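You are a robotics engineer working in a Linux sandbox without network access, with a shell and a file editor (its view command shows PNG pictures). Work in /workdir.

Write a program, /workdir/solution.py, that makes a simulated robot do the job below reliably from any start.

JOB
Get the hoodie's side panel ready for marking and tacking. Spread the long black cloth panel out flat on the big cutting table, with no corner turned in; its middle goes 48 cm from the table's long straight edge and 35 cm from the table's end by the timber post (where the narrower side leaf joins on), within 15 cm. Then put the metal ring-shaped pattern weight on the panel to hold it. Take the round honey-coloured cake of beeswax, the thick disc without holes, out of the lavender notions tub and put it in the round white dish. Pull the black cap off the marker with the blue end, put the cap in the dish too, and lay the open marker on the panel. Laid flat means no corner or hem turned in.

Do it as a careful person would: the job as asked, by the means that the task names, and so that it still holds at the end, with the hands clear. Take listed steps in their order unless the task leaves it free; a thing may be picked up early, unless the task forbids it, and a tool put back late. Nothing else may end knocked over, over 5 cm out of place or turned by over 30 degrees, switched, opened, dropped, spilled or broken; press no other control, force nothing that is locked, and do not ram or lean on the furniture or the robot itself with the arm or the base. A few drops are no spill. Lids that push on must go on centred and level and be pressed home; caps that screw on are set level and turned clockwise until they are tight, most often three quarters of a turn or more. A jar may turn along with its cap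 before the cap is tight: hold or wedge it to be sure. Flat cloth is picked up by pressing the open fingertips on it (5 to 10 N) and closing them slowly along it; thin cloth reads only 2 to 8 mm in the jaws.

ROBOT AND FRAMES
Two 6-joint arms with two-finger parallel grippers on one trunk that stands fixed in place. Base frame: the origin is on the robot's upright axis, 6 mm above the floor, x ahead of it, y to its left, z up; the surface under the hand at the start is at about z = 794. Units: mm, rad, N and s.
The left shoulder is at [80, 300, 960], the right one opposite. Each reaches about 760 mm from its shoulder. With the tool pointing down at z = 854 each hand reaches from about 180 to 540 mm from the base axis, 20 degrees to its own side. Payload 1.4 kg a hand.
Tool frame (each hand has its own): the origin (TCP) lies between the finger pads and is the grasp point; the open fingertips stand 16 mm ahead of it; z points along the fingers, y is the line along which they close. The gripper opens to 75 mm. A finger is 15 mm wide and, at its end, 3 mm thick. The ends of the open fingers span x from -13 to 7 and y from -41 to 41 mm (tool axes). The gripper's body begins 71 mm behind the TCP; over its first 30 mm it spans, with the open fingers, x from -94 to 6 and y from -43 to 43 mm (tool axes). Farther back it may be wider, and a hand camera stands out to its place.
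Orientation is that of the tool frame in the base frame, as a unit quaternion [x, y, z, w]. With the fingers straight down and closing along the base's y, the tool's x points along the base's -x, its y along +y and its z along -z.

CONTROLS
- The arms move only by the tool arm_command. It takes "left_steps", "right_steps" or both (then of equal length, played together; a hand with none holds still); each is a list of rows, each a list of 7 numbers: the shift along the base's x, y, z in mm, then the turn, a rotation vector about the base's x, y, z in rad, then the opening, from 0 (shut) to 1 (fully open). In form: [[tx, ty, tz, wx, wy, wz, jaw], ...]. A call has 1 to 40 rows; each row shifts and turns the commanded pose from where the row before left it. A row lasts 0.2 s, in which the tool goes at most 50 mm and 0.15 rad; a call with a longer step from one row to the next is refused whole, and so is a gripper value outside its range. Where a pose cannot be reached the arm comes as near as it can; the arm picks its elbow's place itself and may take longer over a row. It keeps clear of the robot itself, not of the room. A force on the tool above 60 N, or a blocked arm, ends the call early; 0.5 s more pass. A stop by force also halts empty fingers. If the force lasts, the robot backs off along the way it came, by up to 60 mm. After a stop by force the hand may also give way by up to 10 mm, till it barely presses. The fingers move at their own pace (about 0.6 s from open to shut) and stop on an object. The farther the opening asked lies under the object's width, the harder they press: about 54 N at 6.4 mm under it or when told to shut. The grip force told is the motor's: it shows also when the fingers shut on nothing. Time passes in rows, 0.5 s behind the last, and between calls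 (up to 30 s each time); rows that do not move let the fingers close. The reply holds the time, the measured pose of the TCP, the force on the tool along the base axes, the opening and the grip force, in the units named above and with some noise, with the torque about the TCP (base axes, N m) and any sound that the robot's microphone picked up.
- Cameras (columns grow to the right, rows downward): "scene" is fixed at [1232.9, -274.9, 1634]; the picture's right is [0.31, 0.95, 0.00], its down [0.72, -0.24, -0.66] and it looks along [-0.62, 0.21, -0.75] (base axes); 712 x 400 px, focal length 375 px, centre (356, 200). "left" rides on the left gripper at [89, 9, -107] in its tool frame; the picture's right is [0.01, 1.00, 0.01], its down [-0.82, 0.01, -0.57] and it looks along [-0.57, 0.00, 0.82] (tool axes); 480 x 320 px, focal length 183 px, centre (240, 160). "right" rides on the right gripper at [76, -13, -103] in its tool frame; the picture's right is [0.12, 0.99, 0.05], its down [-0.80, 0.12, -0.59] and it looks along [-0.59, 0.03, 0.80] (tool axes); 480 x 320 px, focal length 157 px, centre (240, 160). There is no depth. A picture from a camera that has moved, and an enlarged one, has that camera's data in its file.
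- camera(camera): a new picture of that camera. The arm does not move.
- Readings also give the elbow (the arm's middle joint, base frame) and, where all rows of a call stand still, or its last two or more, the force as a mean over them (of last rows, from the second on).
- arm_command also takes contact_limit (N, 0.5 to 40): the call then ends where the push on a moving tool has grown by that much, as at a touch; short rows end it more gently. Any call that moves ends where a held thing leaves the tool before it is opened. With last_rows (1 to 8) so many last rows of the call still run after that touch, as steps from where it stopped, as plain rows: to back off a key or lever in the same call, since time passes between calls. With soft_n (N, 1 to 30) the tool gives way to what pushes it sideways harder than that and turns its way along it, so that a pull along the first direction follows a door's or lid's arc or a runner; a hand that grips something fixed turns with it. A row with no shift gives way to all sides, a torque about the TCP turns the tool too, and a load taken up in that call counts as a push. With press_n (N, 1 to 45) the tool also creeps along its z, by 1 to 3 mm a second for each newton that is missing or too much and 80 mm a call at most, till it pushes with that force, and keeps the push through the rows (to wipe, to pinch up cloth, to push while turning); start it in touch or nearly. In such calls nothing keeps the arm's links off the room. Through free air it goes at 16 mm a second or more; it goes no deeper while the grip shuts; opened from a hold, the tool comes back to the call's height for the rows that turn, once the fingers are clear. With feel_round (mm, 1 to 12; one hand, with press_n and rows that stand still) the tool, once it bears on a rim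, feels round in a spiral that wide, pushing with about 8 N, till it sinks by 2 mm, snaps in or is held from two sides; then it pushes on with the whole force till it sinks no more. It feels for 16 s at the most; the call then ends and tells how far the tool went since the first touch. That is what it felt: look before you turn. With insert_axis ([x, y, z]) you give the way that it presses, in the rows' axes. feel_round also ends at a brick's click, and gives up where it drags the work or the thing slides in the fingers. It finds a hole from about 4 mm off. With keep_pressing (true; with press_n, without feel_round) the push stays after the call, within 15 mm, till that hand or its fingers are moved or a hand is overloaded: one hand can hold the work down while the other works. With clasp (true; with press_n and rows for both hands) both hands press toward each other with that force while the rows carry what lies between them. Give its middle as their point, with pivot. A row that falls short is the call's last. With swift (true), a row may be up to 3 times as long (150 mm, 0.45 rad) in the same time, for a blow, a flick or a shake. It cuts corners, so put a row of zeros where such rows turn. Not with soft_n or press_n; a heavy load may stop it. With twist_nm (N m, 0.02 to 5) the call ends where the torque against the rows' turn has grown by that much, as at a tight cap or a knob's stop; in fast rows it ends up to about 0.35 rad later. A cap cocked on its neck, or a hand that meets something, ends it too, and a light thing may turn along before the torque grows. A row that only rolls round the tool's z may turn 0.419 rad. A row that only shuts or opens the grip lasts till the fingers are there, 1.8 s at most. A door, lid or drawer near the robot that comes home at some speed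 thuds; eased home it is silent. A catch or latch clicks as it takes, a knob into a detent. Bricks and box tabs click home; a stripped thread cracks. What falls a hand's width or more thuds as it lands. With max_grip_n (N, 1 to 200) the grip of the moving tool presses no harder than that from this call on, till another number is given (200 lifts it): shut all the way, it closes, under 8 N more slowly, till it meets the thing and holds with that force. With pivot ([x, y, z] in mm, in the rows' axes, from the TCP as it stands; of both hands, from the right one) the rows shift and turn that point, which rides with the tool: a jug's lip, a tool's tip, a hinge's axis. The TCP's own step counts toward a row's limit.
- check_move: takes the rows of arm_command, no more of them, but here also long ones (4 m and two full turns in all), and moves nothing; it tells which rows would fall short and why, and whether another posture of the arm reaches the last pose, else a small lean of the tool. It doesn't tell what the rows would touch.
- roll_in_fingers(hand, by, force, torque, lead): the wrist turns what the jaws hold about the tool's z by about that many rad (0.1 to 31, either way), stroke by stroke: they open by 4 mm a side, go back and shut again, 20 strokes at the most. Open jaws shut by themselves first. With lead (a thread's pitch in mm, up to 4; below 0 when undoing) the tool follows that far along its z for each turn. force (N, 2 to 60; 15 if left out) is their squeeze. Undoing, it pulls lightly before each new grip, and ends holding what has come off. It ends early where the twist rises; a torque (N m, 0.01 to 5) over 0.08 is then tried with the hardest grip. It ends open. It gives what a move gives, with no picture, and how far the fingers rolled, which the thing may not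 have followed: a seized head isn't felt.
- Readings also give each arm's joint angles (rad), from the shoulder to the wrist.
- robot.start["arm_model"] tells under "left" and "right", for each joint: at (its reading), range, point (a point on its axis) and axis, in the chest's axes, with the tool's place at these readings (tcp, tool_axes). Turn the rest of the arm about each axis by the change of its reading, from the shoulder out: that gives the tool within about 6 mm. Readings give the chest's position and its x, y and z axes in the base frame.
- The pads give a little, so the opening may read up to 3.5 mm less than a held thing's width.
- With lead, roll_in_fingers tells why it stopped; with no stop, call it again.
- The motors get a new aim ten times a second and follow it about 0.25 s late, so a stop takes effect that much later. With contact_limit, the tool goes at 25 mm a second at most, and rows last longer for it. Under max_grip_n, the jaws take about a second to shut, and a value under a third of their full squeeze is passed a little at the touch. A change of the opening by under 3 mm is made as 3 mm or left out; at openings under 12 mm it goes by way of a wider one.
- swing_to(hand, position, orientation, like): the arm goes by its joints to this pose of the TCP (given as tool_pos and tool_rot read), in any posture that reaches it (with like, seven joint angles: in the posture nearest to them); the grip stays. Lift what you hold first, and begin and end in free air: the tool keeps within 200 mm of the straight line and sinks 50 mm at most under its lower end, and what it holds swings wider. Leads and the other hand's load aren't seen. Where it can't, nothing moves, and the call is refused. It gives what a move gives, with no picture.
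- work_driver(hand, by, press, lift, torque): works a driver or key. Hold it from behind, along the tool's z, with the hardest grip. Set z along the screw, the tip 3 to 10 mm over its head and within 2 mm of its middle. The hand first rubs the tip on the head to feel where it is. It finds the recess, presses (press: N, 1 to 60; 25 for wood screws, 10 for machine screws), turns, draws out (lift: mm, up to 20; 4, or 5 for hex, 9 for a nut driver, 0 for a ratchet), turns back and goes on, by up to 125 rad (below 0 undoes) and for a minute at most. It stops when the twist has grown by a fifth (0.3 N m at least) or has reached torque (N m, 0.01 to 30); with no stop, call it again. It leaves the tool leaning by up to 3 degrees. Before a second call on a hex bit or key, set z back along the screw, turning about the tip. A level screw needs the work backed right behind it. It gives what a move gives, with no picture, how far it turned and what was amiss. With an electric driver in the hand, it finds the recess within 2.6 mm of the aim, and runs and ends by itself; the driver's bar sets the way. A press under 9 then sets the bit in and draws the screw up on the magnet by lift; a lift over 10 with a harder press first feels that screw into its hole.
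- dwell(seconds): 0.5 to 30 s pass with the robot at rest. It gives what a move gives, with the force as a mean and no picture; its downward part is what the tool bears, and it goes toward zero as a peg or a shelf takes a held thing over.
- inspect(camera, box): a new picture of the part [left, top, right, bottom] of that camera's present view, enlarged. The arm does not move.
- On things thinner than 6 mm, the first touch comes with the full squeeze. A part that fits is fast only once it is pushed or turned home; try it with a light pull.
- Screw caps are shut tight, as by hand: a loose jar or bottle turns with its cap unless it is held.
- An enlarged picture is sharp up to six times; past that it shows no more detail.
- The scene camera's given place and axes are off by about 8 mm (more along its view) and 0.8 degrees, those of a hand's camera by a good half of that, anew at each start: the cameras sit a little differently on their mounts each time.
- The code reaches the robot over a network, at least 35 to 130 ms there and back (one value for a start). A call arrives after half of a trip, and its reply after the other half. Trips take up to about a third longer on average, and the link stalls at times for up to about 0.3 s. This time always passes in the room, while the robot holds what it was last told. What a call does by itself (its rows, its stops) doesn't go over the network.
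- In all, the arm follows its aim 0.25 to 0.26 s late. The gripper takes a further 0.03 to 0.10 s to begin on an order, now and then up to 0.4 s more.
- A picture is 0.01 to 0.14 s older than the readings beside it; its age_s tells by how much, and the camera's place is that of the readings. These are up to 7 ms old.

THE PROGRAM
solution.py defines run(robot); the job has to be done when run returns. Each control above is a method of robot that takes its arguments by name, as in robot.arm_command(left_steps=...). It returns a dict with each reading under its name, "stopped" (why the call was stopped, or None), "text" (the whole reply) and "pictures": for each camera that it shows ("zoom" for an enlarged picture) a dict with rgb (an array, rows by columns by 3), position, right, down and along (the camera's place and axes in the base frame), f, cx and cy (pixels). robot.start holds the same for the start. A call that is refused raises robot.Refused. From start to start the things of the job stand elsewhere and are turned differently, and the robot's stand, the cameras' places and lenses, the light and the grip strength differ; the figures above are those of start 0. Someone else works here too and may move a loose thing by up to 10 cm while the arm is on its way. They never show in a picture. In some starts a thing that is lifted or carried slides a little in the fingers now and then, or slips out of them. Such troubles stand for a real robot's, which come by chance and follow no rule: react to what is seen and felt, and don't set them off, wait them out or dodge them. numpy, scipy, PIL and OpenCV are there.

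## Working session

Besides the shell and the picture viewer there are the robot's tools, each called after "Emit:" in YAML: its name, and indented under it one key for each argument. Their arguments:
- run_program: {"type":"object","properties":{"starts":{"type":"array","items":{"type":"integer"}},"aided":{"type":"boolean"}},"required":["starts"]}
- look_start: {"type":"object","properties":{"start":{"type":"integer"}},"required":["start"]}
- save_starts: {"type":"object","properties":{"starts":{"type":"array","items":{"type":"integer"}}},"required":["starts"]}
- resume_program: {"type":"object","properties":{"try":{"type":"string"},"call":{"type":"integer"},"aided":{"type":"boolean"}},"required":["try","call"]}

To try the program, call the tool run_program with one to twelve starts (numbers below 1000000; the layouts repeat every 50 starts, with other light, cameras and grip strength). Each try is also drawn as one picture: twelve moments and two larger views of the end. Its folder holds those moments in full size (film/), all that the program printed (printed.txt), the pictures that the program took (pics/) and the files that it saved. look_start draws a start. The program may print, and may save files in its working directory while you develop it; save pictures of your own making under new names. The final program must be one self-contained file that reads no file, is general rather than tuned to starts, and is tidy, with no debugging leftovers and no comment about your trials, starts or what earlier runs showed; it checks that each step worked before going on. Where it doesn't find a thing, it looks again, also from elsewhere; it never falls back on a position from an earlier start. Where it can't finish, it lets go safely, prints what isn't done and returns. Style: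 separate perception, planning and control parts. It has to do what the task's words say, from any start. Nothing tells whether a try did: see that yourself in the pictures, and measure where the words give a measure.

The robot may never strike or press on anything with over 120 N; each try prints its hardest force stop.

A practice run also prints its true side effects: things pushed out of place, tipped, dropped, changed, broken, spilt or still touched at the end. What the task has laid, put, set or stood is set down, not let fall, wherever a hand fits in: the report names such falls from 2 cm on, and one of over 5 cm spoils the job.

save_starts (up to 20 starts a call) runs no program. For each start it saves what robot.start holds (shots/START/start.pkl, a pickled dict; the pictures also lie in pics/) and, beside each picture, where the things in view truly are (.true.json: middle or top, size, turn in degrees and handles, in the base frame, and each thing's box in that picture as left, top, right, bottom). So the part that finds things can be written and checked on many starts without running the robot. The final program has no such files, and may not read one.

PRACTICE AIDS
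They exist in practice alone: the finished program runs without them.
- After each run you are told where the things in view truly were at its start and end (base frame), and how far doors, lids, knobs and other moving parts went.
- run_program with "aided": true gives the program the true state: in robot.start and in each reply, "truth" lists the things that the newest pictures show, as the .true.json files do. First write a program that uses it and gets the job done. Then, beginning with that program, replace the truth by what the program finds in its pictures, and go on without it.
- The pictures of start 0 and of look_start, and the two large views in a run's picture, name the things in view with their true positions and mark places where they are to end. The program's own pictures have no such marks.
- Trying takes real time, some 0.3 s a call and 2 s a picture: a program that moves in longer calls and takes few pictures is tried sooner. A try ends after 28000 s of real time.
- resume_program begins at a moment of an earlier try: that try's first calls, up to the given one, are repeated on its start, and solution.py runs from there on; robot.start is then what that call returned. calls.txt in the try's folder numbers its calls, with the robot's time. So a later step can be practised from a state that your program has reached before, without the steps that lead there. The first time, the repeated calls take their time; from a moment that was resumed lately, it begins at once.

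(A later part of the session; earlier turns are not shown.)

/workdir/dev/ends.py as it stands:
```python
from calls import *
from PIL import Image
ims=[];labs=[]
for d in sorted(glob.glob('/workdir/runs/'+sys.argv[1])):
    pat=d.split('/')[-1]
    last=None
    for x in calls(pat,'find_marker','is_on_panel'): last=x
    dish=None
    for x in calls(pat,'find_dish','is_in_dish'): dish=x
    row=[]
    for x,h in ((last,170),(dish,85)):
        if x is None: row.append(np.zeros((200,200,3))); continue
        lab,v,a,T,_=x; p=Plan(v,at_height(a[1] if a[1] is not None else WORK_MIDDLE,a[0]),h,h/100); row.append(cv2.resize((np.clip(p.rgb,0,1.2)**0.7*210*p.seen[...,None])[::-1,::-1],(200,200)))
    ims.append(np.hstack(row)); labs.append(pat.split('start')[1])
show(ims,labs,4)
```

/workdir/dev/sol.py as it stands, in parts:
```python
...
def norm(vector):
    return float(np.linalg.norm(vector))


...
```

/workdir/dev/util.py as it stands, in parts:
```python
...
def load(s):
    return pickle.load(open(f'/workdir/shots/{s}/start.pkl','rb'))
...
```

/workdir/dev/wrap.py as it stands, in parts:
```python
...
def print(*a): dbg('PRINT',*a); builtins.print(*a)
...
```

Emit:
run_program:
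  starts: [183,30,13,14,15,16,17,18,19,20,21,22]
  aided: true

```text
start 183: the program ran to its end; ended at 312 s after 220 calls; force stops 0; side effects: none; picture: runs/034_start183/film.png
truly, at the start (base frame, mm): black side panel middle [484.0, -440.0, 796.0], its own corners [[317.0, -374.0, 796.0], [312.0, -486.0, 796.0], [649.0, -498.0, 796.0], [654.0, -386.0, 796.0]], 100% lying open; left end of the cutting table top [732.0, -202.0, 795.0], turned -91.0 degrees; pattern weight middle [327.0, -147.0, 799.0], turned -121.0 degrees; cake of beeswax middle [484.0, 52.0, 807.0], turned 27.0 degrees; sorting dish top [435.0, -106.0, 802.0], turned -76.0 degrees; fabric marker middle [332.0, -305.0, 802.0], turned -99.0 degrees; spool of thread middle [400.0, 262.0, 824.0], turned -82.0 degrees; spool of thread middle [345.0, 206.0, 824.0], turned -82.0 degrees; spool of thread middle [393.0, 221.0, 824.0], turned -82.0 degrees; thread cone middle [454.0, 240.0, 844.0], turned -82.0 degrees; thread cone middle [375.0, 157.0, 844.0], turned -82.0 degrees; marker cap middle [278.0, -295.0, 802.0], turned -99.0 degrees; spool of thread middle [455.0, 287.0, 824.0], turned -82.0 degrees; sorting dish middle [435.0, -106.0, 813.0], turned -76.0 degrees; spare button middle [322.0, 127.0, 800.0], turned -82.0 degrees; card of bias binding middle [441.0, 164.0, 804.0], turned -74.0 degrees
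truly, at the end (base frame, mm): black side panel middle [645.0, -240.0, 796.0], its own corners [[468.0, -266.0, 796.0], [518.0, -366.0, 796.0], [816.0, -207.0, 796.0], [763.0, -108.0, 796.0]], 100% lying open; left end of the cutting table top [732.0, -202.0, 795.0], turned -91.0 degrees; pattern weight middle [664.0, -221.0, 801.0], turned -153.0 degrees; cake of beeswax middle [451.0, -93.0, 810.0], turned 75.0 degrees; sorting dish top [448.0, -106.0, 802.0], turned -75.0 degrees; fabric marker middle [568.0, -275.0, 805.0], turned -33.0 degrees; spool of thread middle [400.0, 261.0, 824.0], turned -81.0 degrees; spool of thread middle [346.0, 205.0, 824.0], turned -81.0 degrees; spool of thread middle [393.0, 220.0, 824.0], turned -81.0 degrees; thread cone middle [454.0, 239.0, 844.0], turned -81.0 degrees; thread cone middle [376.0, 156.0, 844.0], turned -81.0 degrees; reel of ribbon middle [514.0, 275.0, 806.0], turned -81.0 degrees; spare button middle [323.0, 126.0, 800.0], turned -81.0 degrees; card of bias binding middle [442.0, 163.0, 804.0], turned -73.0 degrees; thimble middle [361.0, 105.0, 809.0], turned -81.0 degrees; notions tub middle [482.0, 160.0, 821.0], turned -81.0 degrees
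truly, parts that move: top left chest drawer slides from 0 (shut) to 323 (open) mm: 0 at the start, 0 to 0 on the way, 0 at the end

start 30: the program ran to its end; ended at 325 s after 232 calls; force stops 0; side effects: none; picture: runs/034_start30/film.png
truly, at the start (base frame, mm): black side panel middle [507.0, -452.0, 797.0], its own corners [[341.0, -385.0, 797.0], [335.0, -497.0, 797.0], [672.0, -512.0, 797.0], [678.0, -401.0, 797.0]], 100% lying open; left end of the cutting table top [759.0, -217.0, 795.0], turned -91.0 degrees; pattern weight middle [321.0, -233.0, 799.0], turned -63.0 degrees; cake of beeswax middle [495.0, 20.0, 807.0], turned 101.0 degrees; sorting dish top [483.0, -125.0, 802.0], turned -98.0 degrees; fabric marker middle [348.0, -325.0, 803.0], turned -93.0 degrees; spool of thread middle [398.0, 203.0, 824.0], turned -95.0 degrees; thread cone middle [415.0, 148.0, 844.0], turned -95.0 degrees; spool of thread middle [465.0, 244.0, 824.0], turned -95.0 degrees; spool of thread middle [448.0, 207.0, 824.0], turned -95.0 degrees; marker cap middle [293.0, -321.0, 803.0], turned -93.0 degrees; spare button middle [356.0, 132.0, 801.0], turned -95.0 degrees; thread cone middle [512.0, 210.0, 844.0], turned -95.0 degrees; sorting dish middle [483.0, -125.0, 813.0], turned -98.0 degrees; spool of thread middle [524.0, 256.0, 824.0], turned -95.0 degrees; thimble middle [389.0, 103.0, 810.0], turned -95.0 degrees
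truly, at the end (base frame, mm): black side panel middle [690.0, -257.0, 797.0], its own corners [[515.0, -287.0, 797.0], [567.0, -386.0, 797.0], [860.0, -218.0, 797.0], [804.0, -121.0, 797.0]], 100% lying open; left end of the cutting table top [759.0, -217.0, 795.0], turned -91.0 degrees; pattern weight middle [669.0, -274.0, 802.0], turned -60.0 degrees; cake of beeswax middle [487.0, -129.0, 810.0], turned 163.0 degrees; sorting dish top [481.0, -137.0, 802.0], turned -97.0 degrees; fabric marker middle [587.0, -316.0, 806.0], turned -19.0 degrees; spool of thread middle [399.0, 203.0, 824.0], turned -95.0 degrees; spool of thread middle [465.0, 244.0, 824.0], turned -95.0 degrees; spool of thread middle [448.0, 207.0, 824.0], turned -95.0 degrees; thread cone middle [415.0, 148.0, 844.0], turned -95.0 degrees; thread cone middle [512.0, 210.0, 844.0], turned -95.0 degrees; spare button middle [357.0, 132.0, 801.0], turned -95.0 degrees
truly, parts that move: top left chest drawer slides from 0 (shut) to 323 (open) mm: 0 at the start, 0 to 0 on the way, 0 at the end

start 13: the program ran to its end; ended at 296 s after 214 calls; force stops 0; side effects: none; picture: runs/034_start13/film.png
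truly, at the start (base frame, mm): black side panel middle [447.0, -431.0, 795.0], its own corners [[280.0, -366.0, 795.0], [275.0, -478.0, 795.0], [612.0, -490.0, 795.0], [617.0, -378.0, 795.0]], 100% lying open; left end of the cutting table top [695.0, -193.0, 793.0], turned -91.0 degrees; pattern weight middle [280.0, -150.0, 797.0], turned 78.0 degrees; cake of beeswax middle [430.0, 62.0, 805.0], turned -72.0 degrees; sorting dish top [400.0, -96.0, 800.0], turned -102.0 degrees; fabric marker middle [301.0, -297.0, 801.0], turned -90.0 degrees; spool of thread middle [324.0, 240.0, 822.0], turned -93.0 degrees; thread cone middle [344.0, 186.0, 842.0], turned -93.0 degrees; spool of thread middle [388.0, 284.0, 822.0], turned -93.0 degrees; spool of thread middle [373.0, 246.0, 822.0], turned -93.0 degrees; thread cone middle [437.0, 252.0, 842.0], turned -93.0 degrees; spool of thread middle [447.0, 298.0, 822.0], turned -93.0 degrees; sorting dish middle [400.0, -96.0, 812.0], turned -102.0 degrees; marker cap middle [246.0, -296.0, 801.0], turned -90.0 degrees; spare button middle [286.0, 167.0, 799.0], turned -93.0 degrees; thimble middle [319.0, 139.0, 808.0], turned -93.0 degrees
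truly, at the end (base frame, mm): black side panel middle [624.0, -231.0, 795.0], its own corners [[449.0, -259.0, 795.0], [501.0, -358.0, 795.0], [795.0, -201.0, 795.0], [745.0, -101.0, 795.0]], 100% lying open; left end of the cutting table top [695.0, -193.0, 793.0], turned -91.0 degrees; pattern weight middle [607.0, -233.0, 800.0], turned 53.0 degrees; cake of beeswax middle [411.0, -101.0, 808.0], turned -62.0 degrees; sorting dish top [403.0, -92.0, 800.0], turned -105.0 degrees; fabric marker middle [516.0, -280.0, 804.0], turned -104.0 degrees; spool of thread middle [388.0, 284.0, 822.0], turned -93.0 degrees; spool of thread middle [324.0, 240.0, 822.0], turned -93.0 degrees; spool of thread middle [374.0, 246.0, 822.0], turned -93.0 degrees; spool of thread middle [447.0, 298.0, 822.0], turned -93.0 degrees; thread cone middle [437.0, 252.0, 842.0], turned -93.0 degrees; thread cone middle [344.0, 186.0, 842.0], turned -93.0 degrees; spare button middle [286.0, 167.0, 799.0], turned -93.0 degrees; reel of ribbon middle [503.0, 275.0, 804.0], turned -93.0 degrees; card of bias binding middle [409.0, 180.0, 803.0], turned -85.0 degrees; thimble middle [319.0, 139.0, 808.0], turned -93.0 degrees
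truly, parts that move: top left chest drawer slides from 0 (shut) to 323 (open) mm: 0 at the start, 0 to 0 on the way, 0 at the end

start 14: the program ran to its end; ended at 290 s after 209 calls; force stops 0; side effects: none; picture: runs/034_start14/film.png
truly, at the start (base frame, mm): black side panel middle [467.0, -440.0, 801.0], its own corners [[303.0, -368.0, 801.0], [293.0, -479.0, 801.0], [629.0, -506.0, 801.0], [639.0, -395.0, 801.0]], 100% lying open; left end of the cutting table top [726.0, -213.0, 799.0], turned -93.0 degrees; pattern weight middle [343.0, -210.0, 803.0], turned -77.0 degrees; cake of beeswax middle [451.0, 72.0, 811.0], turned -12.0 degrees; sorting dish top [430.0, -101.0, 806.0], turned -113.0 degrees; fabric marker middle [329.0, -303.0, 807.0], turned -82.0 degrees; spool of thread middle [377.0, 266.0, 828.0], turned -103.0 degrees; spool of thread middle [427.0, 263.0, 828.0], turned -103.0 degrees; spool of thread middle [448.0, 298.0, 828.0], turned -103.0 degrees; thread cone middle [387.0, 209.0, 848.0], turned -103.0 degrees; thread cone middle [490.0, 258.0, 848.0], turned -103.0 degrees; spool of thread middle [508.0, 302.0, 828.0], turned -103.0 degrees; card of bias binding middle [451.0, 192.0, 809.0], turned -95.0 degrees; spare button middle [327.0, 200.0, 805.0], turned -103.0 degrees; marker cap middle [275.0, -309.0, 807.0], turned -82.0 degrees; thimble middle [355.0, 167.0, 814.0], turned -103.0 degrees
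truly, at the end (base frame, mm): black side panel middle [642.0, -224.0, 801.0], its own corners [[465.0, -240.0, 801.0], [509.0, -343.0, 801.0], [815.0, -200.0, 801.0], [767.0, -99.0, 801.0]], 100% lying open; left end of the cutting table top [726.0, -213.0, 799.0], turned -93.0 degrees; pattern weight middle [663.0, -210.0, 806.0], turned -77.0 degrees; cake of beeswax middle [449.0, -101.0, 814.0], turned 3.0 degrees; sorting dish top [441.0, -91.0, 806.0], turned -111.0 degrees; fabric marker middle [567.0, -254.0, 809.0], turned -34.0 degrees; spool of thread middle [380.0, 269.0, 828.0], turned -102.0 degrees; spool of thread middle [450.0, 301.0, 828.0], turned -102.0 degrees; spool of thread middle [429.0, 266.0, 828.0], turned -102.0 degrees; thread cone middle [390.0, 212.0, 848.0], turned -102.0 degrees; spare button middle [330.0, 203.0, 805.0], turned -102.0 degrees; spool of thread middle [510.0, 306.0, 828.0], turned -102.0 degrees; thread cone middle [493.0, 262.0, 848.0], turned -102.0 degrees; spare button middle [328.0, 170.0, 804.0], turned -72.0 degrees; thimble middle [359.0, 170.0, 814.0], turned -102.0 degrees; card of bias binding middle [454.0, 196.0, 809.0], turned -94.0 degrees

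start 15: the program ran to its end; ended at 334 s after 235 calls; force stops 0; side effects: none; picture: runs/034_start15/film.png
truly, at the start (base frame, mm): black side panel middle [504.0, -451.0, 797.0], its own corners [[333.0, -397.0, 797.0], [336.0, -509.0, 797.0], [673.0, -498.0, 797.0], [670.0, -386.0, 797.0]], 100% lying open; left end of the cutting table top [736.0, -196.0, 796.0], turned -87.0 degrees; pattern weight middle [386.0, -249.0, 800.0], turned 72.0 degrees; cake of beeswax middle [488.0, 48.0, 808.0], turned -81.0 degrees; sorting dish top [428.0, -116.0, 803.0], turned -88.0 degrees; fabric marker middle [341.0, -322.0, 803.0], turned -95.0 degrees; spool of thread middle [376.0, 244.0, 825.0], turned -74.0 degrees; thread cone middle [432.0, 229.0, 845.0], turned -74.0 degrees; spool of thread middle [375.0, 203.0, 825.0], turned -74.0 degrees; spool of thread middle [330.0, 181.0, 825.0], turned -74.0 degrees; spool of thread middle [427.0, 277.0, 825.0], turned -74.0 degrees; thread cone middle [366.0, 137.0, 845.0], turned -74.0 degrees; sorting dish middle [428.0, -116.0, 814.0], turned -88.0 degrees; marker cap middle [287.0, -316.0, 803.0], turned -95.0 degrees; reel of ribbon middle [487.0, 274.0, 807.0], turned -74.0 degrees; card of bias binding middle [430.0, 153.0, 805.0], turned -66.0 degrees
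truly, at the end (base frame, mm): black side panel middle [648.0, -240.0, 797.0], its own corners [[475.0, -287.0, 797.0], [538.0, -380.0, 797.0], [815.0, -190.0, 797.0], [753.0, -97.0, 797.0]], 100% lying open; left end of the cutting table top [736.0, -196.0, 796.0], turned -87.0 degrees; pattern weight middle [640.0, -212.0, 802.0], turned 45.0 degrees; cake of beeswax middle [439.0, -116.0, 811.0], turned -85.0 degrees; sorting dish top [436.0, -107.0, 803.0], turned -88.0 degrees; fabric marker middle [588.0, -302.0, 806.0], turned -58.0 degrees; spool of thread middle [376.0, 246.0, 825.0], turned -74.0 degrees; spool of thread middle [427.0, 278.0, 825.0], turned -74.0 degrees; thread cone middle [432.0, 231.0, 845.0], turned -74.0 degrees; spool of thread middle [374.0, 205.0, 825.0], turned -74.0 degrees; spool of thread middle [330.0, 183.0, 825.0], turned -74.0 degrees; reel of ribbon middle [487.0, 275.0, 807.0], turned -74.0 degrees; thread cone middle [366.0, 139.0, 845.0], turned -74.0 degrees; reel of ribbon middle [552.0, 258.0, 810.0], turned -74.0 degrees; card of bias binding middle [430.0, 154.0, 805.0], turned -66.0 degrees; card of bias binding middle [511.0, 198.0, 805.0], turned 10.0 degrees
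truly, parts that move: top left chest drawer slides from 0 (shut) to 323 (open) mm: 0 at the start, 0 to 0 on the way, 0 at the end
pulling the cap off: the marker slipped out of the fingers

start 16: the program ran to its end; ended at 318 s after 226 calls; force stops 0; side effects: none; picture: runs/034_start16/film.png
truly, at the start (base frame, mm): black side panel middle [522.0, -473.0, 808.0], its own corners [[353.0, -412.0, 808.0], [351.0, -524.0, 808.0], [688.0, -527.0, 808.0], [691.0, -415.0, 808.0]], 100% lying open; left end of the cutting table top [765.0, -228.0, 806.0], turned -89.0 degrees; pattern weight middle [351.0, -144.0, 810.0], turned 85.0 degrees; cake of beeswax middle [517.0, -1.0, 818.0], turned 93.0 degrees; sorting dish top [463.0, -141.0, 813.0], turned -86.0 degrees; fabric marker middle [360.0, -357.0, 814.0], turned -84.0 degrees; spool of thread middle [428.0, 207.0, 835.0], turned -80.0 degrees; spool of thread middle [482.0, 234.0, 835.0], turned -80.0 degrees; marker cap middle [306.0, -362.0, 814.0], turned -84.0 degrees; spool of thread middle [422.0, 167.0, 835.0], turned -80.0 degrees; thread cone middle [482.0, 186.0, 855.0], turned -80.0 degrees; spool of thread middle [375.0, 150.0, 835.0], turned -80.0 degrees; reel of ribbon middle [542.0, 224.0, 817.0], turned -80.0 degrees; sorting dish middle [463.0, -141.0, 824.0], turned -86.0 degrees; thread cone middle [406.0, 102.0, 855.0], turned -80.0 degrees; card of bias binding middle [471.0, 110.0, 816.0], turned -72.0 degrees
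truly, at the end (base frame, mm): black side panel middle [667.0, -213.0, 808.0], its own corners [[506.0, -290.0, 808.0], [584.0, -371.0, 808.0], [822.0, -133.0, 808.0], [744.0, -53.0, 808.0]], 100% lying open; left end of the cutting table top [765.0, -228.0, 806.0], turned -89.0 degrees; pattern weight middle [687.0, -184.0, 813.0], turned 65.0 degrees; cake of beeswax middle [473.0, -154.0, 821.0], turned 109.0 degrees; sorting dish top [472.0, -142.0, 813.0], turned -85.0 degrees; fabric marker middle [623.0, -253.0, 816.0], turned -16.0 degrees; spool of thread middle [428.0, 207.0, 835.0], turned -80.0 degrees; spool of thread middle [482.0, 234.0, 835.0], turned -80.0 degrees; spool of thread middle [375.0, 150.0, 835.0], turned -80.0 degrees; spool of thread middle [422.0, 167.0, 835.0], turned -80.0 degrees; thread cone middle [482.0, 186.0, 855.0], turned -80.0 degrees; reel of ribbon middle [542.0, 224.0, 817.0], turned -80.0 degrees; thread cone middle [406.0, 102.0, 855.0], turned -80.0 degrees
truly, parts that move: top left chest drawer slides from 0 (shut) to 323 (open) mm: 0 at the start, 0 to 0 on the way, 0 at the end

start 17: the program ran to its end; ended at 281 s after 204 calls; force stops 0; side effects: none; picture: runs/034_start17/film.png
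truly, at the start (base frame, mm): black side panel middle [494.0, -554.0, 809.0], its own corners [[327.0, -489.0, 809.0], [322.0, -601.0, 809.0], [659.0, -612.0, 809.0], [664.0, -500.0, 809.0]], 100% lying open; left end of the cutting table top [742.0, -315.0, 807.0], turned -90.0 degrees; pattern weight middle [472.0, -423.0, 811.0], turned -17.0 degrees; cake of beeswax middle [502.0, -71.0, 819.0], turned 122.0 degrees; sorting dish top [443.0, -232.0, 814.0], turned -109.0 degrees; fabric marker middle [333.0, -430.0, 815.0], turned -110.0 degrees; sorting dish middle [443.0, -232.0, 825.0], turned -109.0 degrees; spool of thread middle [471.0, 164.0, 836.0], turned -81.0 degrees; spool of thread middle [416.0, 138.0, 836.0], turned -81.0 degrees; marker cap middle [282.0, -410.0, 815.0], turned -110.0 degrees; thread cone middle [470.0, 116.0, 856.0], turned -81.0 degrees; reel of ribbon middle [530.0, 153.0, 818.0], turned -81.0 degrees; spool of thread middle [409.0, 97.0, 836.0], turned -81.0 degrees; spool of thread middle [362.0, 82.0, 836.0], turned -81.0 degrees; chalk pencil middle [482.0, -103.0, 817.0], turned 101.0 degrees; ribbed plastic tag middle [421.0, -52.0, 813.0], turned -106.0 degrees
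truly, at the end (base frame, mm): black side panel middle [674.0, -322.0, 809.0], its own corners [[535.0, -432.0, 809.0], [629.0, -494.0, 809.0], [805.0, -208.0, 809.0], [710.0, -149.0, 809.0]], 100% lying open; left end of the cutting table top [742.0, -315.0, 807.0], turned -90.0 degrees; pattern weight middle [690.0, -291.0, 814.0], turned 10.0 degrees; cake of beeswax middle [461.0, -242.0, 822.0], turned 117.0 degrees; sorting dish top [452.0, -234.0, 814.0], turned -106.0 degrees; fabric marker middle [654.0, -366.0, 817.0], turned -1.0 degrees; spool of thread middle [419.0, 140.0, 836.0], turned -80.0 degrees; spool of thread middle [474.0, 166.0, 836.0], turned -80.0 degrees; spool of thread middle [413.0, 99.0, 836.0], turned -80.0 degrees; thread cone middle [474.0, 119.0, 856.0], turned -80.0 degrees

start 18: the program ran to its end; ended at 318 s after 229 calls; force stops 0; side effects: none; picture: runs/034_start18/film.png
truly, at the start (base frame, mm): black side panel middle [505.0, -454.0, 809.0], its own corners [[343.0, -377.0, 808.0], [330.0, -488.0, 808.0], [665.0, -524.0, 808.0], [678.0, -412.0, 808.0]], 100% lying open; left end of the cutting table top [770.0, -234.0, 807.0], turned -95.0 degrees; pattern weight middle [518.0, -249.0, 811.0], turned 87.0 degrees; cake of beeswax middle [507.0, 50.0, 819.0], turned -87.0 degrees; sorting dish top [491.0, -108.0, 814.0], turned -79.0 degrees; fabric marker middle [371.0, -319.0, 815.0], turned -103.0 degrees; spool of thread middle [431.0, 243.0, 836.0], turned -102.0 degrees; marker cap middle [318.0, -305.0, 815.0], turned -103.0 degrees; spool of thread middle [481.0, 241.0, 836.0], turned -102.0 degrees; spool of thread middle [502.0, 276.0, 836.0], turned -102.0 degrees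; thread cone middle [442.0, 186.0, 856.0], turned -102.0 degrees; spare button middle [382.0, 177.0, 813.0], turned -102.0 degrees; thread cone middle [544.0, 236.0, 856.0], turned -102.0 degrees; thimble middle [410.0, 144.0, 821.0], turned -102.0 degrees; spool of thread middle [562.0, 281.0, 836.0], turned -102.0 degrees; spare button middle [380.0, 143.0, 812.0], turned -72.0 degrees
truly, at the end (base frame, mm): black side panel middle [685.0, -276.0, 809.0], its own corners [[520.0, -335.0, 808.0], [588.0, -424.0, 808.0], [845.0, -210.0, 808.0], [774.0, -123.0, 808.0]], 100% lying open; left end of the cutting table top [770.0, -234.0, 807.0], turned -95.0 degrees; pattern weight middle [694.0, -260.0, 814.0], turned 85.0 degrees; cake of beeswax middle [505.0, -106.0, 824.0], turned -67.0 degrees; sorting dish top [492.0, -115.0, 814.0], turned -79.0 degrees; fabric marker middle [612.0, -331.0, 817.0], turned -22.0 degrees; spool of thread middle [431.0, 243.0, 836.0], turned -102.0 degrees; spool of thread middle [481.0, 241.0, 836.0], turned -102.0 degrees; thread cone middle [442.0, 187.0, 856.0], turned -102.0 degrees; spool of thread middle [562.0, 281.0, 836.0], turned -102.0 degrees; thimble middle [411.0, 144.0, 821.0], turned -102.0 degrees; thread cone middle [545.0, 236.0, 856.0], turned -102.0 degrees; card of bias binding middle [506.0, 170.0, 816.0], turned -94.0 degrees

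start 19: the program ran to its end; ended at 331 s after 240 calls; force stops 0; side effects: none; picture: runs/034_start19/film.png
truly, at the start (base frame, mm): black side panel middle [407.0, -540.0, 794.0], its own corners [[248.0, -459.0, 794.0], [231.0, -569.0, 794.0], [565.0, -615.0, 794.0], [582.0, -504.0, 794.0]], 100% lying open; left end of the cutting table top [678.0, -328.0, 793.0], turned -96.0 degrees; pattern weight middle [254.0, -257.0, 796.0], turned 121.0 degrees; cake of beeswax middle [438.0, -50.0, 804.0], turned -131.0 degrees; sorting dish top [389.0, -205.0, 799.0], turned -102.0 degrees; fabric marker middle [258.0, -394.0, 800.0], turned -110.0 degrees; marker cap middle [207.0, -375.0, 800.0], turned -110.0 degrees; spool of thread middle [407.0, 174.0, 821.0], turned -95.0 degrees; spool of thread middle [341.0, 133.0, 821.0], turned -95.0 degrees; spool of thread middle [390.0, 136.0, 821.0], turned -95.0 degrees; sorting dish middle [389.0, -205.0, 811.0], turned -102.0 degrees; spool of thread middle [466.0, 185.0, 821.0], turned -95.0 degrees; thread cone middle [454.0, 139.0, 841.0], turned -95.0 degrees; thread cone middle [358.0, 78.0, 841.0], turned -95.0 degrees; spare button middle [299.0, 62.0, 798.0], turned -95.0 degrees; reel of ribbon middle [521.0, 160.0, 803.0], turned -95.0 degrees
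truly, at the end (base frame, mm): black side panel middle [606.0, -309.0, 794.0], its own corners [[428.0, -302.0, 794.0], [460.0, -409.0, 794.0], [779.0, -312.0, 794.0], [749.0, -204.0, 794.0]], 100% lying open; left end of the cutting table top [678.0, -328.0, 793.0], turned -96.0 degrees; pattern weight middle [608.0, -277.0, 799.0], turned 136.0 degrees; cake of beeswax middle [406.0, -199.0, 810.0], turned -121.0 degrees; sorting dish top [392.0, -207.0, 799.0], turned -103.0 degrees; fabric marker middle [548.0, -326.0, 803.0], turned -91.0 degrees; spool of thread middle [412.0, 178.0, 821.0], turned -95.0 degrees; spool of thread middle [347.0, 137.0, 821.0], turned -95.0 degrees; spool of thread middle [471.0, 191.0, 821.0], turned -94.0 degrees; spool of thread middle [396.0, 141.0, 821.0], turned -95.0 degrees; thread cone middle [460.0, 145.0, 841.0], turned -95.0 degrees; thread cone middle [364.0, 82.0, 841.0], turned -95.0 degrees
truly, parts that move: top left chest drawer slides from 0 (shut) to 323 (open) mm: 0 at the start, 0 to 0 on the way, 0 at the end
weighting the panel: the ring weight slipped out of the fingers
putting the cap in the dish: an arm fell short of its aim

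start 20: the program ran to its end; ended at 334 s after 227 calls; force stops 0; side effects: none; picture: runs/034_start20/film.png
truly, at the start (base frame, mm): black side panel middle [457.0, -395.0, 808.0], its own corners [[298.0, -313.0, 808.0], [281.0, -424.0, 808.0], [615.0, -470.0, 808.0], [632.0, -360.0, 808.0]], 100% lying open; left end of the cutting table top [729.0, -184.0, 806.0], turned -96.0 degrees; pattern weight middle [440.0, -233.0, 810.0], turned 163.0 degrees; cake of beeswax middle [494.0, 88.0, 818.0], turned 49.0 degrees; sorting dish top [458.0, -53.0, 813.0], turned -106.0 degrees; fabric marker middle [308.0, -254.0, 814.0], turned -105.0 degrees; spool of thread middle [415.0, 279.0, 835.0], turned -101.0 degrees; thread cone middle [427.0, 223.0, 855.0], turned -101.0 degrees; spool of thread middle [465.0, 278.0, 835.0], turned -101.0 degrees; spool of thread middle [485.0, 314.0, 835.0], turned -101.0 degrees; spare button middle [366.0, 212.0, 812.0], turned -101.0 degrees; thimble middle [396.0, 180.0, 820.0], turned -101.0 degrees; thread cone middle [528.0, 275.0, 855.0], turned -101.0 degrees; spare button middle [365.0, 179.0, 811.0], turned -71.0 degrees; card of bias binding middle [491.0, 207.0, 815.0], turned -93.0 degrees; spool of thread middle [545.0, 319.0, 835.0], turned -101.0 degrees
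truly, at the end (base frame, mm): black side panel middle [663.0, -231.0, 808.0], its own corners [[494.0, -288.0, 808.0], [562.0, -377.0, 808.0], [826.0, -169.0, 808.0], [758.0, -80.0, 808.0]], 100% lying open; left end of the cutting table top [729.0, -184.0, 806.0], turned -96.0 degrees; pattern weight middle [662.0, -234.0, 813.0], turned 160.0 degrees; cake of beeswax middle [470.0, -54.0, 821.0], turned 89.0 degrees; sorting dish top [462.0, -63.0, 813.0], turned -107.0 degrees; fabric marker middle [592.0, -296.0, 816.0], turned -19.0 degrees; spool of thread middle [415.0, 279.0, 835.0], turned -101.0 degrees; spool of thread middle [485.0, 313.0, 835.0], turned -101.0 degrees; spool of thread middle [465.0, 278.0, 835.0], turned -101.0 degrees; thread cone middle [427.0, 223.0, 855.0], turned -101.0 degrees; spool of thread middle [545.0, 319.0, 835.0], turned -101.0 degrees; thread cone middle [528.0, 275.0, 855.0], turned -101.0 degrees; thimble middle [396.0, 180.0, 820.0], turned -101.0 degrees; card of bias binding middle [491.0, 207.0, 815.0], turned -93.0 degrees; ribbed plastic tag middle [425.0, 133.0, 812.0], turned -126.0 degrees; reel of ribbon middle [597.0, 289.0, 817.0], turned -101.0 degrees

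start 21: the program ran to its end; ended at 327 s after 228 calls; force stops 0; side effects: none; picture: runs/034_start21/film.png
truly, at the start (base frame, mm): black side panel middle [531.0, -367.0, 808.0], its own corners [[359.0, -315.0, 808.0], [363.0, -427.0, 808.0], [700.0, -413.0, 808.0], [696.0, -301.0, 808.0]], 100% lying open; left end of the cutting table top [760.0, -111.0, 806.0], turned -86.0 degrees; pattern weight middle [353.0, -99.0, 810.0], turned 14.0 degrees; cake of beeswax middle [480.0, 119.0, 818.0], turned -19.0 degrees; sorting dish top [456.0, -35.0, 813.0], turned -79.0 degrees; fabric marker middle [377.0, -251.0, 814.0], turned -88.0 degrees; spool of thread middle [397.0, 292.0, 835.0], turned -84.0 degrees; spool of thread middle [406.0, 332.0, 835.0], turned -84.0 degrees; thread cone middle [459.0, 308.0, 855.0], turned -84.0 degrees; spool of thread middle [349.0, 279.0, 835.0], turned -84.0 degrees; thread cone middle [376.0, 229.0, 855.0], turned -84.0 degrees; spool of thread middle [462.0, 355.0, 835.0], turned -84.0 degrees; card of bias binding middle [442.0, 233.0, 816.0], turned -76.0 degrees; marker cap middle [322.0, -252.0, 814.0], turned -88.0 degrees; notions tub middle [482.0, 228.0, 832.0], turned -84.0 degrees; thimble middle [359.0, 179.0, 821.0], turned -84.0 degrees
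truly, at the end (base frame, mm): black side panel middle [647.0, -126.0, 808.0], its own corners [[475.0, -168.0, 808.0], [534.0, -263.0, 808.0], [815.0, -80.0, 808.0], [755.0, 15.0, 808.0]], 100% lying open; left end of the cutting table top [760.0, -111.0, 806.0], turned -86.0 degrees; pattern weight middle [652.0, -129.0, 813.0], turned -4.0 degrees; cake of beeswax middle [464.0, -33.0, 821.0], turned 7.0 degrees; sorting dish top [456.0, -23.0, 813.0], turned -79.0 degrees; fabric marker middle [588.0, -172.0, 816.0], turned -25.0 degrees; spool of thread middle [406.0, 332.0, 835.0], turned -84.0 degrees; spool of thread middle [349.0, 279.0, 835.0], turned -84.0 degrees; spool of thread middle [397.0, 292.0, 835.0], turned -84.0 degrees; spool of thread middle [462.0, 355.0, 835.0], turned -84.0 degrees; thread cone middle [459.0, 307.0, 855.0], turned -84.0 degrees; thread cone middle [377.0, 229.0, 855.0], turned -84.0 degrees; spare button middle [322.0, 201.0, 812.0], turned -84.0 degrees; reel of ribbon middle [521.0, 341.0, 817.0], turned -84.0 degrees; card of bias binding middle [443.0, 232.0, 816.0], turned -76.0 degrees; thimble middle [360.0, 179.0, 821.0], turned -84.0 degrees
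truly, parts that move: top left chest drawer slides from 0 (shut) to 323 (open) mm: 0 at the start, 0 to 0 on the way, 0 at the end

start 22: the program ran to its end; ended at 324 s after 234 calls; force stops 0; side effects: none; picture: runs/034_start22/film.png
truly, at the start (base frame, mm): black side panel middle [442.0, -456.0, 803.0], its own corners [[279.0, -382.0, 802.0], [267.0, -493.0, 802.0], [603.0, -524.0, 802.0], [615.0, -413.0, 802.0]], 100% lying open; left end of the cutting table top [704.0, -233.0, 801.0], turned -94.0 degrees; pattern weight middle [295.0, -242.0, 805.0], turned -98.0 degrees; cake of beeswax middle [441.0, 53.0, 813.0], turned -65.0 degrees; sorting dish top [430.0, -127.0, 808.0], turned -100.0 degrees; fabric marker middle [285.0, -316.0, 809.0], turned -96.0 degrees; spool of thread middle [426.0, 279.0, 830.0], turned -100.0 degrees; spool of thread middle [407.0, 242.0, 830.0], turned -100.0 degrees; spool of thread middle [357.0, 243.0, 830.0], turned -100.0 degrees; thread cone middle [471.0, 241.0, 850.0], turned -100.0 degrees; spool of thread middle [486.0, 286.0, 830.0], turned -100.0 degrees; thread cone middle [370.0, 187.0, 850.0], turned -100.0 degrees; card of bias binding middle [435.0, 173.0, 810.0], turned -92.0 degrees; reel of ribbon middle [539.0, 257.0, 812.0], turned -100.0 degrees; spare button middle [310.0, 174.0, 807.0], turned -100.0 degrees; notions tub middle [472.0, 157.0, 827.0], turned -100.0 degrees
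truly, at the end (base frame, mm): black side panel middle [633.0, -236.0, 803.0], its own corners [[455.0, -255.0, 802.0], [502.0, -356.0, 802.0], [807.0, -212.0, 802.0], [759.0, -111.0, 802.0]], 100% lying open; left end of the cutting table top [704.0, -233.0, 801.0], turned -94.0 degrees; pattern weight middle [666.0, -226.0, 808.0], turned -146.0 degrees; cake of beeswax middle [451.0, -136.0, 816.0], turned -53.0 degrees; sorting dish top [443.0, -126.0, 808.0], turned -99.0 degrees; fabric marker middle [576.0, -267.0, 811.0], turned -35.0 degrees; spool of thread middle [361.0, 245.0, 830.0], turned -99.0 degrees; spool of thread middle [429.0, 282.0, 830.0], turned -99.0 degrees; spool of thread middle [411.0, 245.0, 830.0], turned -99.0 degrees; spool of thread middle [489.0, 289.0, 830.0], turned -99.0 degrees; thread cone middle [375.0, 189.0, 850.0], turned -99.0 degrees; thread cone middle [474.0, 245.0, 850.0], turned -99.0 degrees; thimble middle [346.0, 144.0, 815.0], turned -99.0 degrees; spare button middle [315.0, 142.0, 806.0], turned -69.0 degrees; card of bias binding middle [439.0, 175.0, 810.0], turned -91.0 degrees; reel of ribbon middle [543.0, 261.0, 812.0], turned -99.0 degrees
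weighting the panel: the ring weight slipped out of the fingers
```

```bash
cd /workdir; python3 dev/sum.py 34 | sed 's/| rim[^|]*//' | cut -c1-260; grep -n "out of reach" -B6 -A14 runs/034_start19/trace.txt | cut -c1-230 | head -50; cd dev; python3 ends.py '034*'
```

```text
13 miss 81/ 97 97 97 95 | calNone 0 | held .9 | pull 14 | dish [6, 17, 12, 17] | None wax | heard pop | 130:beeswax23@line/touch_down
14 miss 85/ 84 84 84 83 | calNone 0 | held .96 | pull 25 | dish [7, 19, 12, 18] | None  | heard pop | 
15 miss 98/ 99 99 99 96 | calNone 0 | held .9 | pull 25 | dish [8, 20, 11, 21] | None wax | heard pop | 46:weight55@line/travel 136:dish7@open_to/put_in_dish 208:dish9@open_to/put_in_dish
16 miss 99/ 114 114 87 86 | calNone 0 | held .93 | pull 14 | dish [9, 18, 13, 18] | None  | heard pop | 
17 miss 68/ 56 56 56 52 | calNone 0 | held .83 | pull 14 | dish [12, 20, 11, 20] | None  | heard pop | 122:beeswax22@line/touch_down
18 miss 95/ 139 139 99 95 | calNone 1 | held .87 | pull 21 | dish [11, 19, 15, 19] | None  | heard pop | 
19 miss 74/ 84 84 84 83 | calNone 0 | held .97 | pull 28 | dish [10, 18, 14, 18] | None  | heard pop | 
20 miss 81/ 112 112 84 82 | calNone 0 | held .86 | pull 14 | dish [14, 20, 12, 20] | None wax | heard pop | 144:beeswax21@line/touch_down 150:dish7@open_to/put_in_dish 193:cap21@line/touch_down
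21 miss 114/ 135 135 109 105 | calNone 0 | held .85 | pull 24 | dish [4, 23, 13, 23] | None  | heard pop | 200:dish10@open_to/put_in_dish
22 miss 71/ 70 70 70 67 | calNone 0 | held .89 | pull 17 | dish [7, 21, 14, 21] | None table_end wax | heard pop | 155:dish6@open_to/put_in_dish 206:dish8@open_to/put_in_dish
30 miss 80/ 113 113 83 78 | calNone 2 | held .95 | pull 17 | dish [5, 19, 11, 19] | None  | heard pop | 149:beeswax20@line/touch_down 204:dish12@open_to/put_in_dish
183 miss 95/ 96 96 96 93 | calNone 0 | held .95 | pull 25 | dish [5, 21, 14, 20] | None dish dish dish dish dish dish | heard pop | 178:dish7@line/touch_down
214-[201] rim 0.42240550543088257 [ 0.6  1.9 -1. ] [ 1.8 -4.2]
215-[202] t=289 l n=4 [ 357.1 -223.6  855.3] lag [-0.4  3.5  9.1] [-0.4 -1.1  0.4] F [ 0.8 -1.9  2.2] T [0.7 0.3 0.3] o 14.6 line<move<touch_down<set_down<put_in_dish<move_cap
216-[203] t=291 l n=3 [ 362.9 -222.   836.4] lag [2.6 5.1 7.4] [ 0.  -0.7  0.2] F [-2.2  4.1  1.4] T [0.5 0.4 0.5] o 14.6 line<move<touch_down<set_down<put_in_dish<move_cap
217-[204] t=291 l n=1 [ 364.5 -226.8  835.3] lag [ 6.3  1.5 11.3] [-1.1 -1.3  0.1] F [ 2.2 -2.6  3.1] T [ 0.1 -0.3  0. ] o 14.6 line<sink<touch_down<set_down<put_in_dish<move_cap
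218-[205] t=292 l n=2 [ 364.8 -231.   835.2] lag [ 9.7 -5.  16.2] [-2.5 -2.1 -0.1] F [ 4.3 -5.9  2.5] T [ 0.7  0.4 -0.3] o 14.6 line<sink<touch_down<set_down<put_in_dish<move_cap
219-[206] t=293 l n=1 [ 364.9 -230.9  835.6] lag [ 9.8 -4.9 10.6] [-2.5 -2.1 -0.1] F [ 2.  -5.   0.4] T [ 0.   0.1 -0.2] o 14.6 line<ease<set_down<put_in_dish<move_cap<attempt
220:[207] TEXT ["left hand out of reach, approached as far as the arm can: row 1 (row 1: the arm can't take that pose from this posture; short by 0.0 mm and 0.052 rad)"]
221-[207] t=295 l n=1 [ 366.9 -232.5  837.3] lag [0. 0. 0.] [0. 0. 0.] F [0.6 0.1 0.3] T [-0.3 -1.   0. ] o 24.6 open_to<set_down<put_in_dish<move_cap<attempt
222-[207] PRINT putting the cap in the dish: an arm fell short of its aim
223-[209] t=298 l n=3 [ 363.4 -227.5  837. ] lag [-3.5  5.  -8.3] [-0.9 -0.4 -0.1] F [ 4.1 -5.3  0.7] T [-0.7 -0.7  0. ] o 24.6 lift_off<get_clear<attempt<_run_code
224-[210] t=300 l n=5 [ 362.3 -223.9  872.9] lag [ -8.1  13.6 -22.7] [ 1.1  0.7 -0. ] F [-2.3  3.4 -0.9] T [-0.8  0.1  0.1] o 24.6 line<move<lift_off<get_clear<attempt
225-[211] t=301 r n=3 [ 467.6 -534.3  838. ] lag [-2.3  1.6 -6.7] [0.3 0.5 0. ] F [-1.1  0.4 -1.8] T [ 0.  -0.5  0.2] o 13.7 lift_off<get_clear<attempt<_run_code
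226-[212] t=302 r n=5 [ 471.5 -535.5  882.3] lag [ -0.7   2.  -11.1] [0.9 1.2 0.1] F [-0.1 -0.7 -2.1] T [-0.3 -0.7  0.1] o 13.7 line<move<lift_off<get_clear<attempt
227-[213] t=309 l n=30 [242.6 493.5 988.6] lag [ -7.4  13.5 -11.4] [-0.2  0.6 -0.2] F [2.5 2.3 1.3] T [ 0.6 -0.2  0.2] o 24.6 travel<park<is_laid<is_in_dish<attempt
228-[214] t=310 r n=2 [ 474.7 -541.   851.1] lag [3.8 0.6 5.2] [-0.1 -1.   0.1] F [ 3.7 -2.1  1. ] T [ 0.7  0.8 -0.2] o 13.7 line<move<travel<park<is_laid<is_in_dish
229-[215] find_dish Sighting(pos=array([ 382.7, -197.4,  825.9]), axis=None, up=None)
230-[216] find_dish Sighting(pos=array([ 382.6, -197.3,  825.9]), axis=None, up=None)
231-[216] in dish cap [-17.   -5.7 -18. ]
232-[217] t=314 r n=14 [ 567.2 -327.   845. ] lag [-0.7 -0.1  1.3] [ 0.2 -0.6  0.1] F [3.1 0.6 1.7] T [0.  0.6 0. ] o 13.7 travel<put_on_panel<lay_marker<attempt
233-[218] match_panel (array([ 592.6, -294.5,  791.9]), 15, 338, 35524)
234-[219] t=315 r n=2 [ 568.8 -326.8  835.6] lag [ 0.1 -0.   6.2] [ 0.1 -0.8 -0. ] F [-1.  -0.7  1.8] T [0.3 0.4 0.5] o 13.7 line<move<touch_down<set_down<put_on_panel<lay_mar
```

View /workdir/view/a.png

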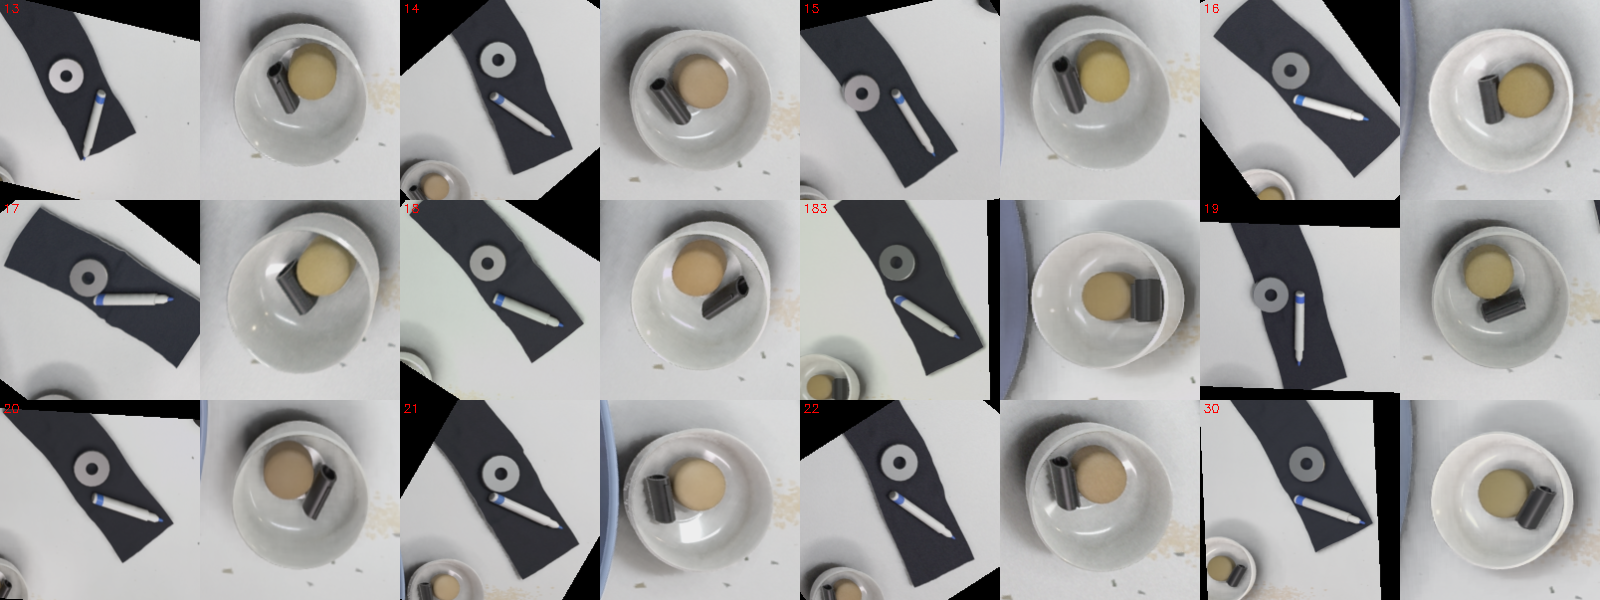

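```bash
cd /workdir/dev; cat > t_place.py <<'E'
import sys,pickle,glob,re,numpy as np
out=[]
for d in sorted(glob.glob('/workdir/runs/0[23]*')):
    if int(d.split('/')[-1][:3]) not in (27,28,32,33,34): continue
    L=pickle.load(open(d+'/log.pkl','rb')); T={}
    for tag,r in L:
        for x in r.get('truth') or []: T[x['name']]=x
    p=T['black side panel']; c=np.array(p['own_corners'])[:,:2]; u=c[2]+c[3]-c[0]-c[1]; u/=np.linalg.norm(u); w=np.array([-u[1],u[0]]); m=np.array(p['centre'][:2])
    r=np.array(T['pattern weight']['centre'][:2])-m; k=np.array(T['fabric marker']['centre'][:2])-m
    tr=open(d+'/trace.txt').read()
    o=re.findall(r'on panel ring weight \[(.*)\]',tr); mk=re.findall(r'on panel marker \[(.*)\]',tr)
    if o: out.append(f"{d.split('start')[1]}{'*' if 'ring weight slipped' in tr else ''}: r {r@w:.0f} ({float(o[-1]):.0f}) m {k@w:.0f} ({max(map(float,mk[-1].split())):.0f})")
print(' | '.join(out))
E
python3 t_place.py
```

```text
115: r 17 (-42) m 11 (-16) | 126: r -7 (-54) m -12 (-6) | 127: r -4 (-55) m -0 (-20) | 134: r 1 (-57) m -3 (-21) | 136: r 8 (-51) m -4 (-19) | 137: r -2 (-55) m -1 (-24) | 138: r -9 (-54) m -9 (-17) | 139: r 1 (-58) m 3 (-13) | 150: r 6 (-53) m 4 (-12) | 151: r -8 (-48) m -14 (3) | 152: r 6 (-55) m 8 (-26) | 153*: r -7 (-51) m -5 (-21) | 154: r 2 (-56) m 6 (-22) | 155: r -2 (-55) m -3 (-4) | 156: r 13 (-42) m 6 (-12) | 157: r 3 (-58) m 9 (-29) | 158: r 11 (-48) m 11 (-22) | 159: r 14 (-44) m 15 (-20) | 160: r 20 (-42) m 1 (-22) | 161: r 14 (-44) m 6 (-2) | 172: r -1 (-59) m -2 (-19) | 173: r 3 (-56) m 1 (-20) | 174: r -7 (-52) m -10 (-8) | 175*: r 11 (-48) m 7 (-22) | 176: r -6 (-55) m -11 (-13) | 177: r 3 (-56) m -1 (-2) | 178: r -4 (-55) m -1 (-18) | 179: r 9 (-49) m 6 (-15) | 180: r -2 (-60) m -5 (-20) | 181: r -4 (-58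) m -1 (-15) | 182: r 1 (-59) m 1 (-16) | 12: r 4 (-55) m 5 (-18) | 183: r 8 (-52) m 5 (-24) | 184: r -3 (-59) m -5 (-20) | 185: r 0 (-58) m 5 (-13) | 186: r -6 (-54) m -7 (-16) | 187: r -6 (-54) m -6 (-28) | 188: r -4 (-56) m -2 (-15) | 189: r 3 (-57) m 4 (-16) | 212: r -4 (-55) m -8 (-13) | 233: r 6 (-53) m 13 (-28) | 30: r -7 (-50) m -3 (-13) | 33: r 7 (-52) m 10 (-23) | 13: r 6 (-48) m 8 (16) | 14: r 4 (-56) m 5 (-23) | 15: r 28 (-30) m -17 (-23) | 16: r 6 (-51) m 3 (-25) | 17: r 3 (-58) m -6 (-22) | 18: r 7 (-53) m 4 (-22) | 183: r 8 (-52) m 5 (-24) | 19*: r 30 (-27) m 1 (-34) | 20: r -2 (-56) m -7 (-7) | 21: r -5 (-58) m -6 (-20) | 22*: r -5 (-57) m -4 (-23) | 30: r -4 (-54) m 0 (-2)
```

```bash
cd /workdir; cat build.sh; cat dev/wrap.py | head -70; grep -n "dbg" src/*.py | cut -c1-120; awk 'length>100 {print FILENAME":"FNR": "length}' src/*.py; python3 -m pyflakes --version; python3 -m vulture --version
```

```text
#!/bin/bash
cd /workdir; cat src/[0-9]*.py > dev/sol.py
if [ "$1" = final ]; then cp dev/sol.py solution.py; elif [ -n "$1" ]; then cat dev/sol.py dev/wrap.py "$@" > solution.py; fi


# ---- dev wrapper
import pickle, builtins, time, traceback
np.set_printoptions(precision=1,suppress=True,linewidth=200)
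LOG=[];TRUTH={};_out=open('trace.txt','w')
def dbg(*a): builtins.print(f'[{len(LOG)-1}]',*a,file=_out,flush=True)
def print(*a): dbg('PRINT',*a); builtins.print(*a)
def caller():
    return '<'.join(f.name for f in traceback.extract_stack()[-9:-2][::-1] if f.name not in('command','play','call','run','main','<module>','<lambda>'))
class Spy:
    def __init__(s,r): s._r=r; s.start=r.start; s.Refused=r.Refused; s.note('start',r.start,{})
    def note(s,tag,rep,kw):
        LOG.append((tag,dict(rep,kw=kw)))
        for x in rep.get('truth') or []: TRUTH[x['name']]=x
    def __getattr__(s,n):
        f=getattr(s._r,n)
        def call(**kw):
            rep=f(**kw); s.note(caller(),rep,kw)
            if n=='arm_command':
                ex=[l for l in rep['text'].split('\n') if not l.startswith(('t:','left_','right_','chest','right joints','left joints','stops so'))]
                if ex: dbg('TEXT',ex)
            return rep
        return call
_play=Arm.play
def play(self,poses,**o):
    try: _play(self,poses,**o)
    finally: dbg(f"t={self.rig.readings['t']:.0f} {self.name[0]} n={len(poses or [])}",self.pose.pos,'lag',self.pose.pos-self.aim.pos,turn_of(self.pose.rot@self.aim.rot.T)/DEG,'F',self.reading('wrist_force'),'T',self.reading('torque')*10,'o',self.opening,caller()[:50])
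Arm.play=play
def _spyfind(name):
    f=globals()[name]
    def g(view,*a,**k):
        r=f(view,*a,**k); d=r
        if isinstance(r,Panel): d=(r.middle,round(r.yaw/DEG),round(r.length),round(r.area))
        elif isinstance(r,np.ndarray) and r.ndim>1: d=r.mean(0)
        dbg(name,d); view=view[-1] if isinstance(view,list) else view; CALLS.append((len(LOG)-1,name,replace(view,rgb=view.rgb.astype(np.uint8)).__dict__,[x.__dict__ if isinstance(x,(Panel,Edge)) else x for x in a])); return r
    globals()[name]=g
CALLS=[]
for _n in [n for n in list(globals()) if n in('find_ring','find_dish','find_wax','find_marker','find_cap','find_panel','match_panel','find_table','find_table_end','find_camera_shift','find_tub')]: _spyfind(_n)
for _k in ('RING','WAX','DISH','MARKER','CAP'): globals()[_k]=globals()[_k]._replace(find=globals()[globals()[_k].find.__name__])
def DEVSHOT(job): job.rig.robot.camera(camera='left')
_run=globals().get('run')
def run(robot):
    try: (globals().get('main') or _run)(Spy(robot))
    except Exception:
        dbg(traceback.format_exc()); print("CRASH",traceback.format_exc()[-160:])
    finally: pickle.dump(LOG,open('log.pkl','wb')); pickle.dump(CALLS,open('calls.pkl','wb'))
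def cloth():
    c=TRUTH['black side panel']; return c['centre'],c['lies_open'],c['top_z']
src/30_find.py:266:    dbg('rim', scores.max(), places[winner] - guess, slopes[winner] / DEG)
src/30_find.py:426:    dbg('held cap', round(best_score, 2), best)
src/50_control.py:212:            dbg('pull', last * most, (puller.pose.pos - holder.pose.pos) @ direction - span)
src/60_job.py:424:        dbg('flat', panel.shortfall(self.spread).max(), panel.area / self.spread.area, 'miss', self.pa
src/60_job.py:443:        dbg('on panel', kind.name, outside)
src/60_job.py:452:        dbg('in dish', kind.name, bench.things[kind].pos - dish)
src/30_find.py:312: 101
src/30_find.py:324: 102
src/30_find.py:328: 101
src/30_find.py:449: 101
src/40_plan.py:119: 101
src/40_plan.py:262: 101
src/50_control.py:46: 103
src/50_control.py:75: 101
src/50_control.py:172: 103
src/60_job.py:32: 103
src/60_job.py:173: 101
src/60_job.py:258: 101
src/60_job.py:296: 101
src/60_job.py:328: 103
src/60_job.py:365: 101
src/60_job.py:391: 103
src/60_job.py:424: 132
src/60_job.py:472: 103
python3.13: No module named pyflakes
python3.13: No module named vulture
```

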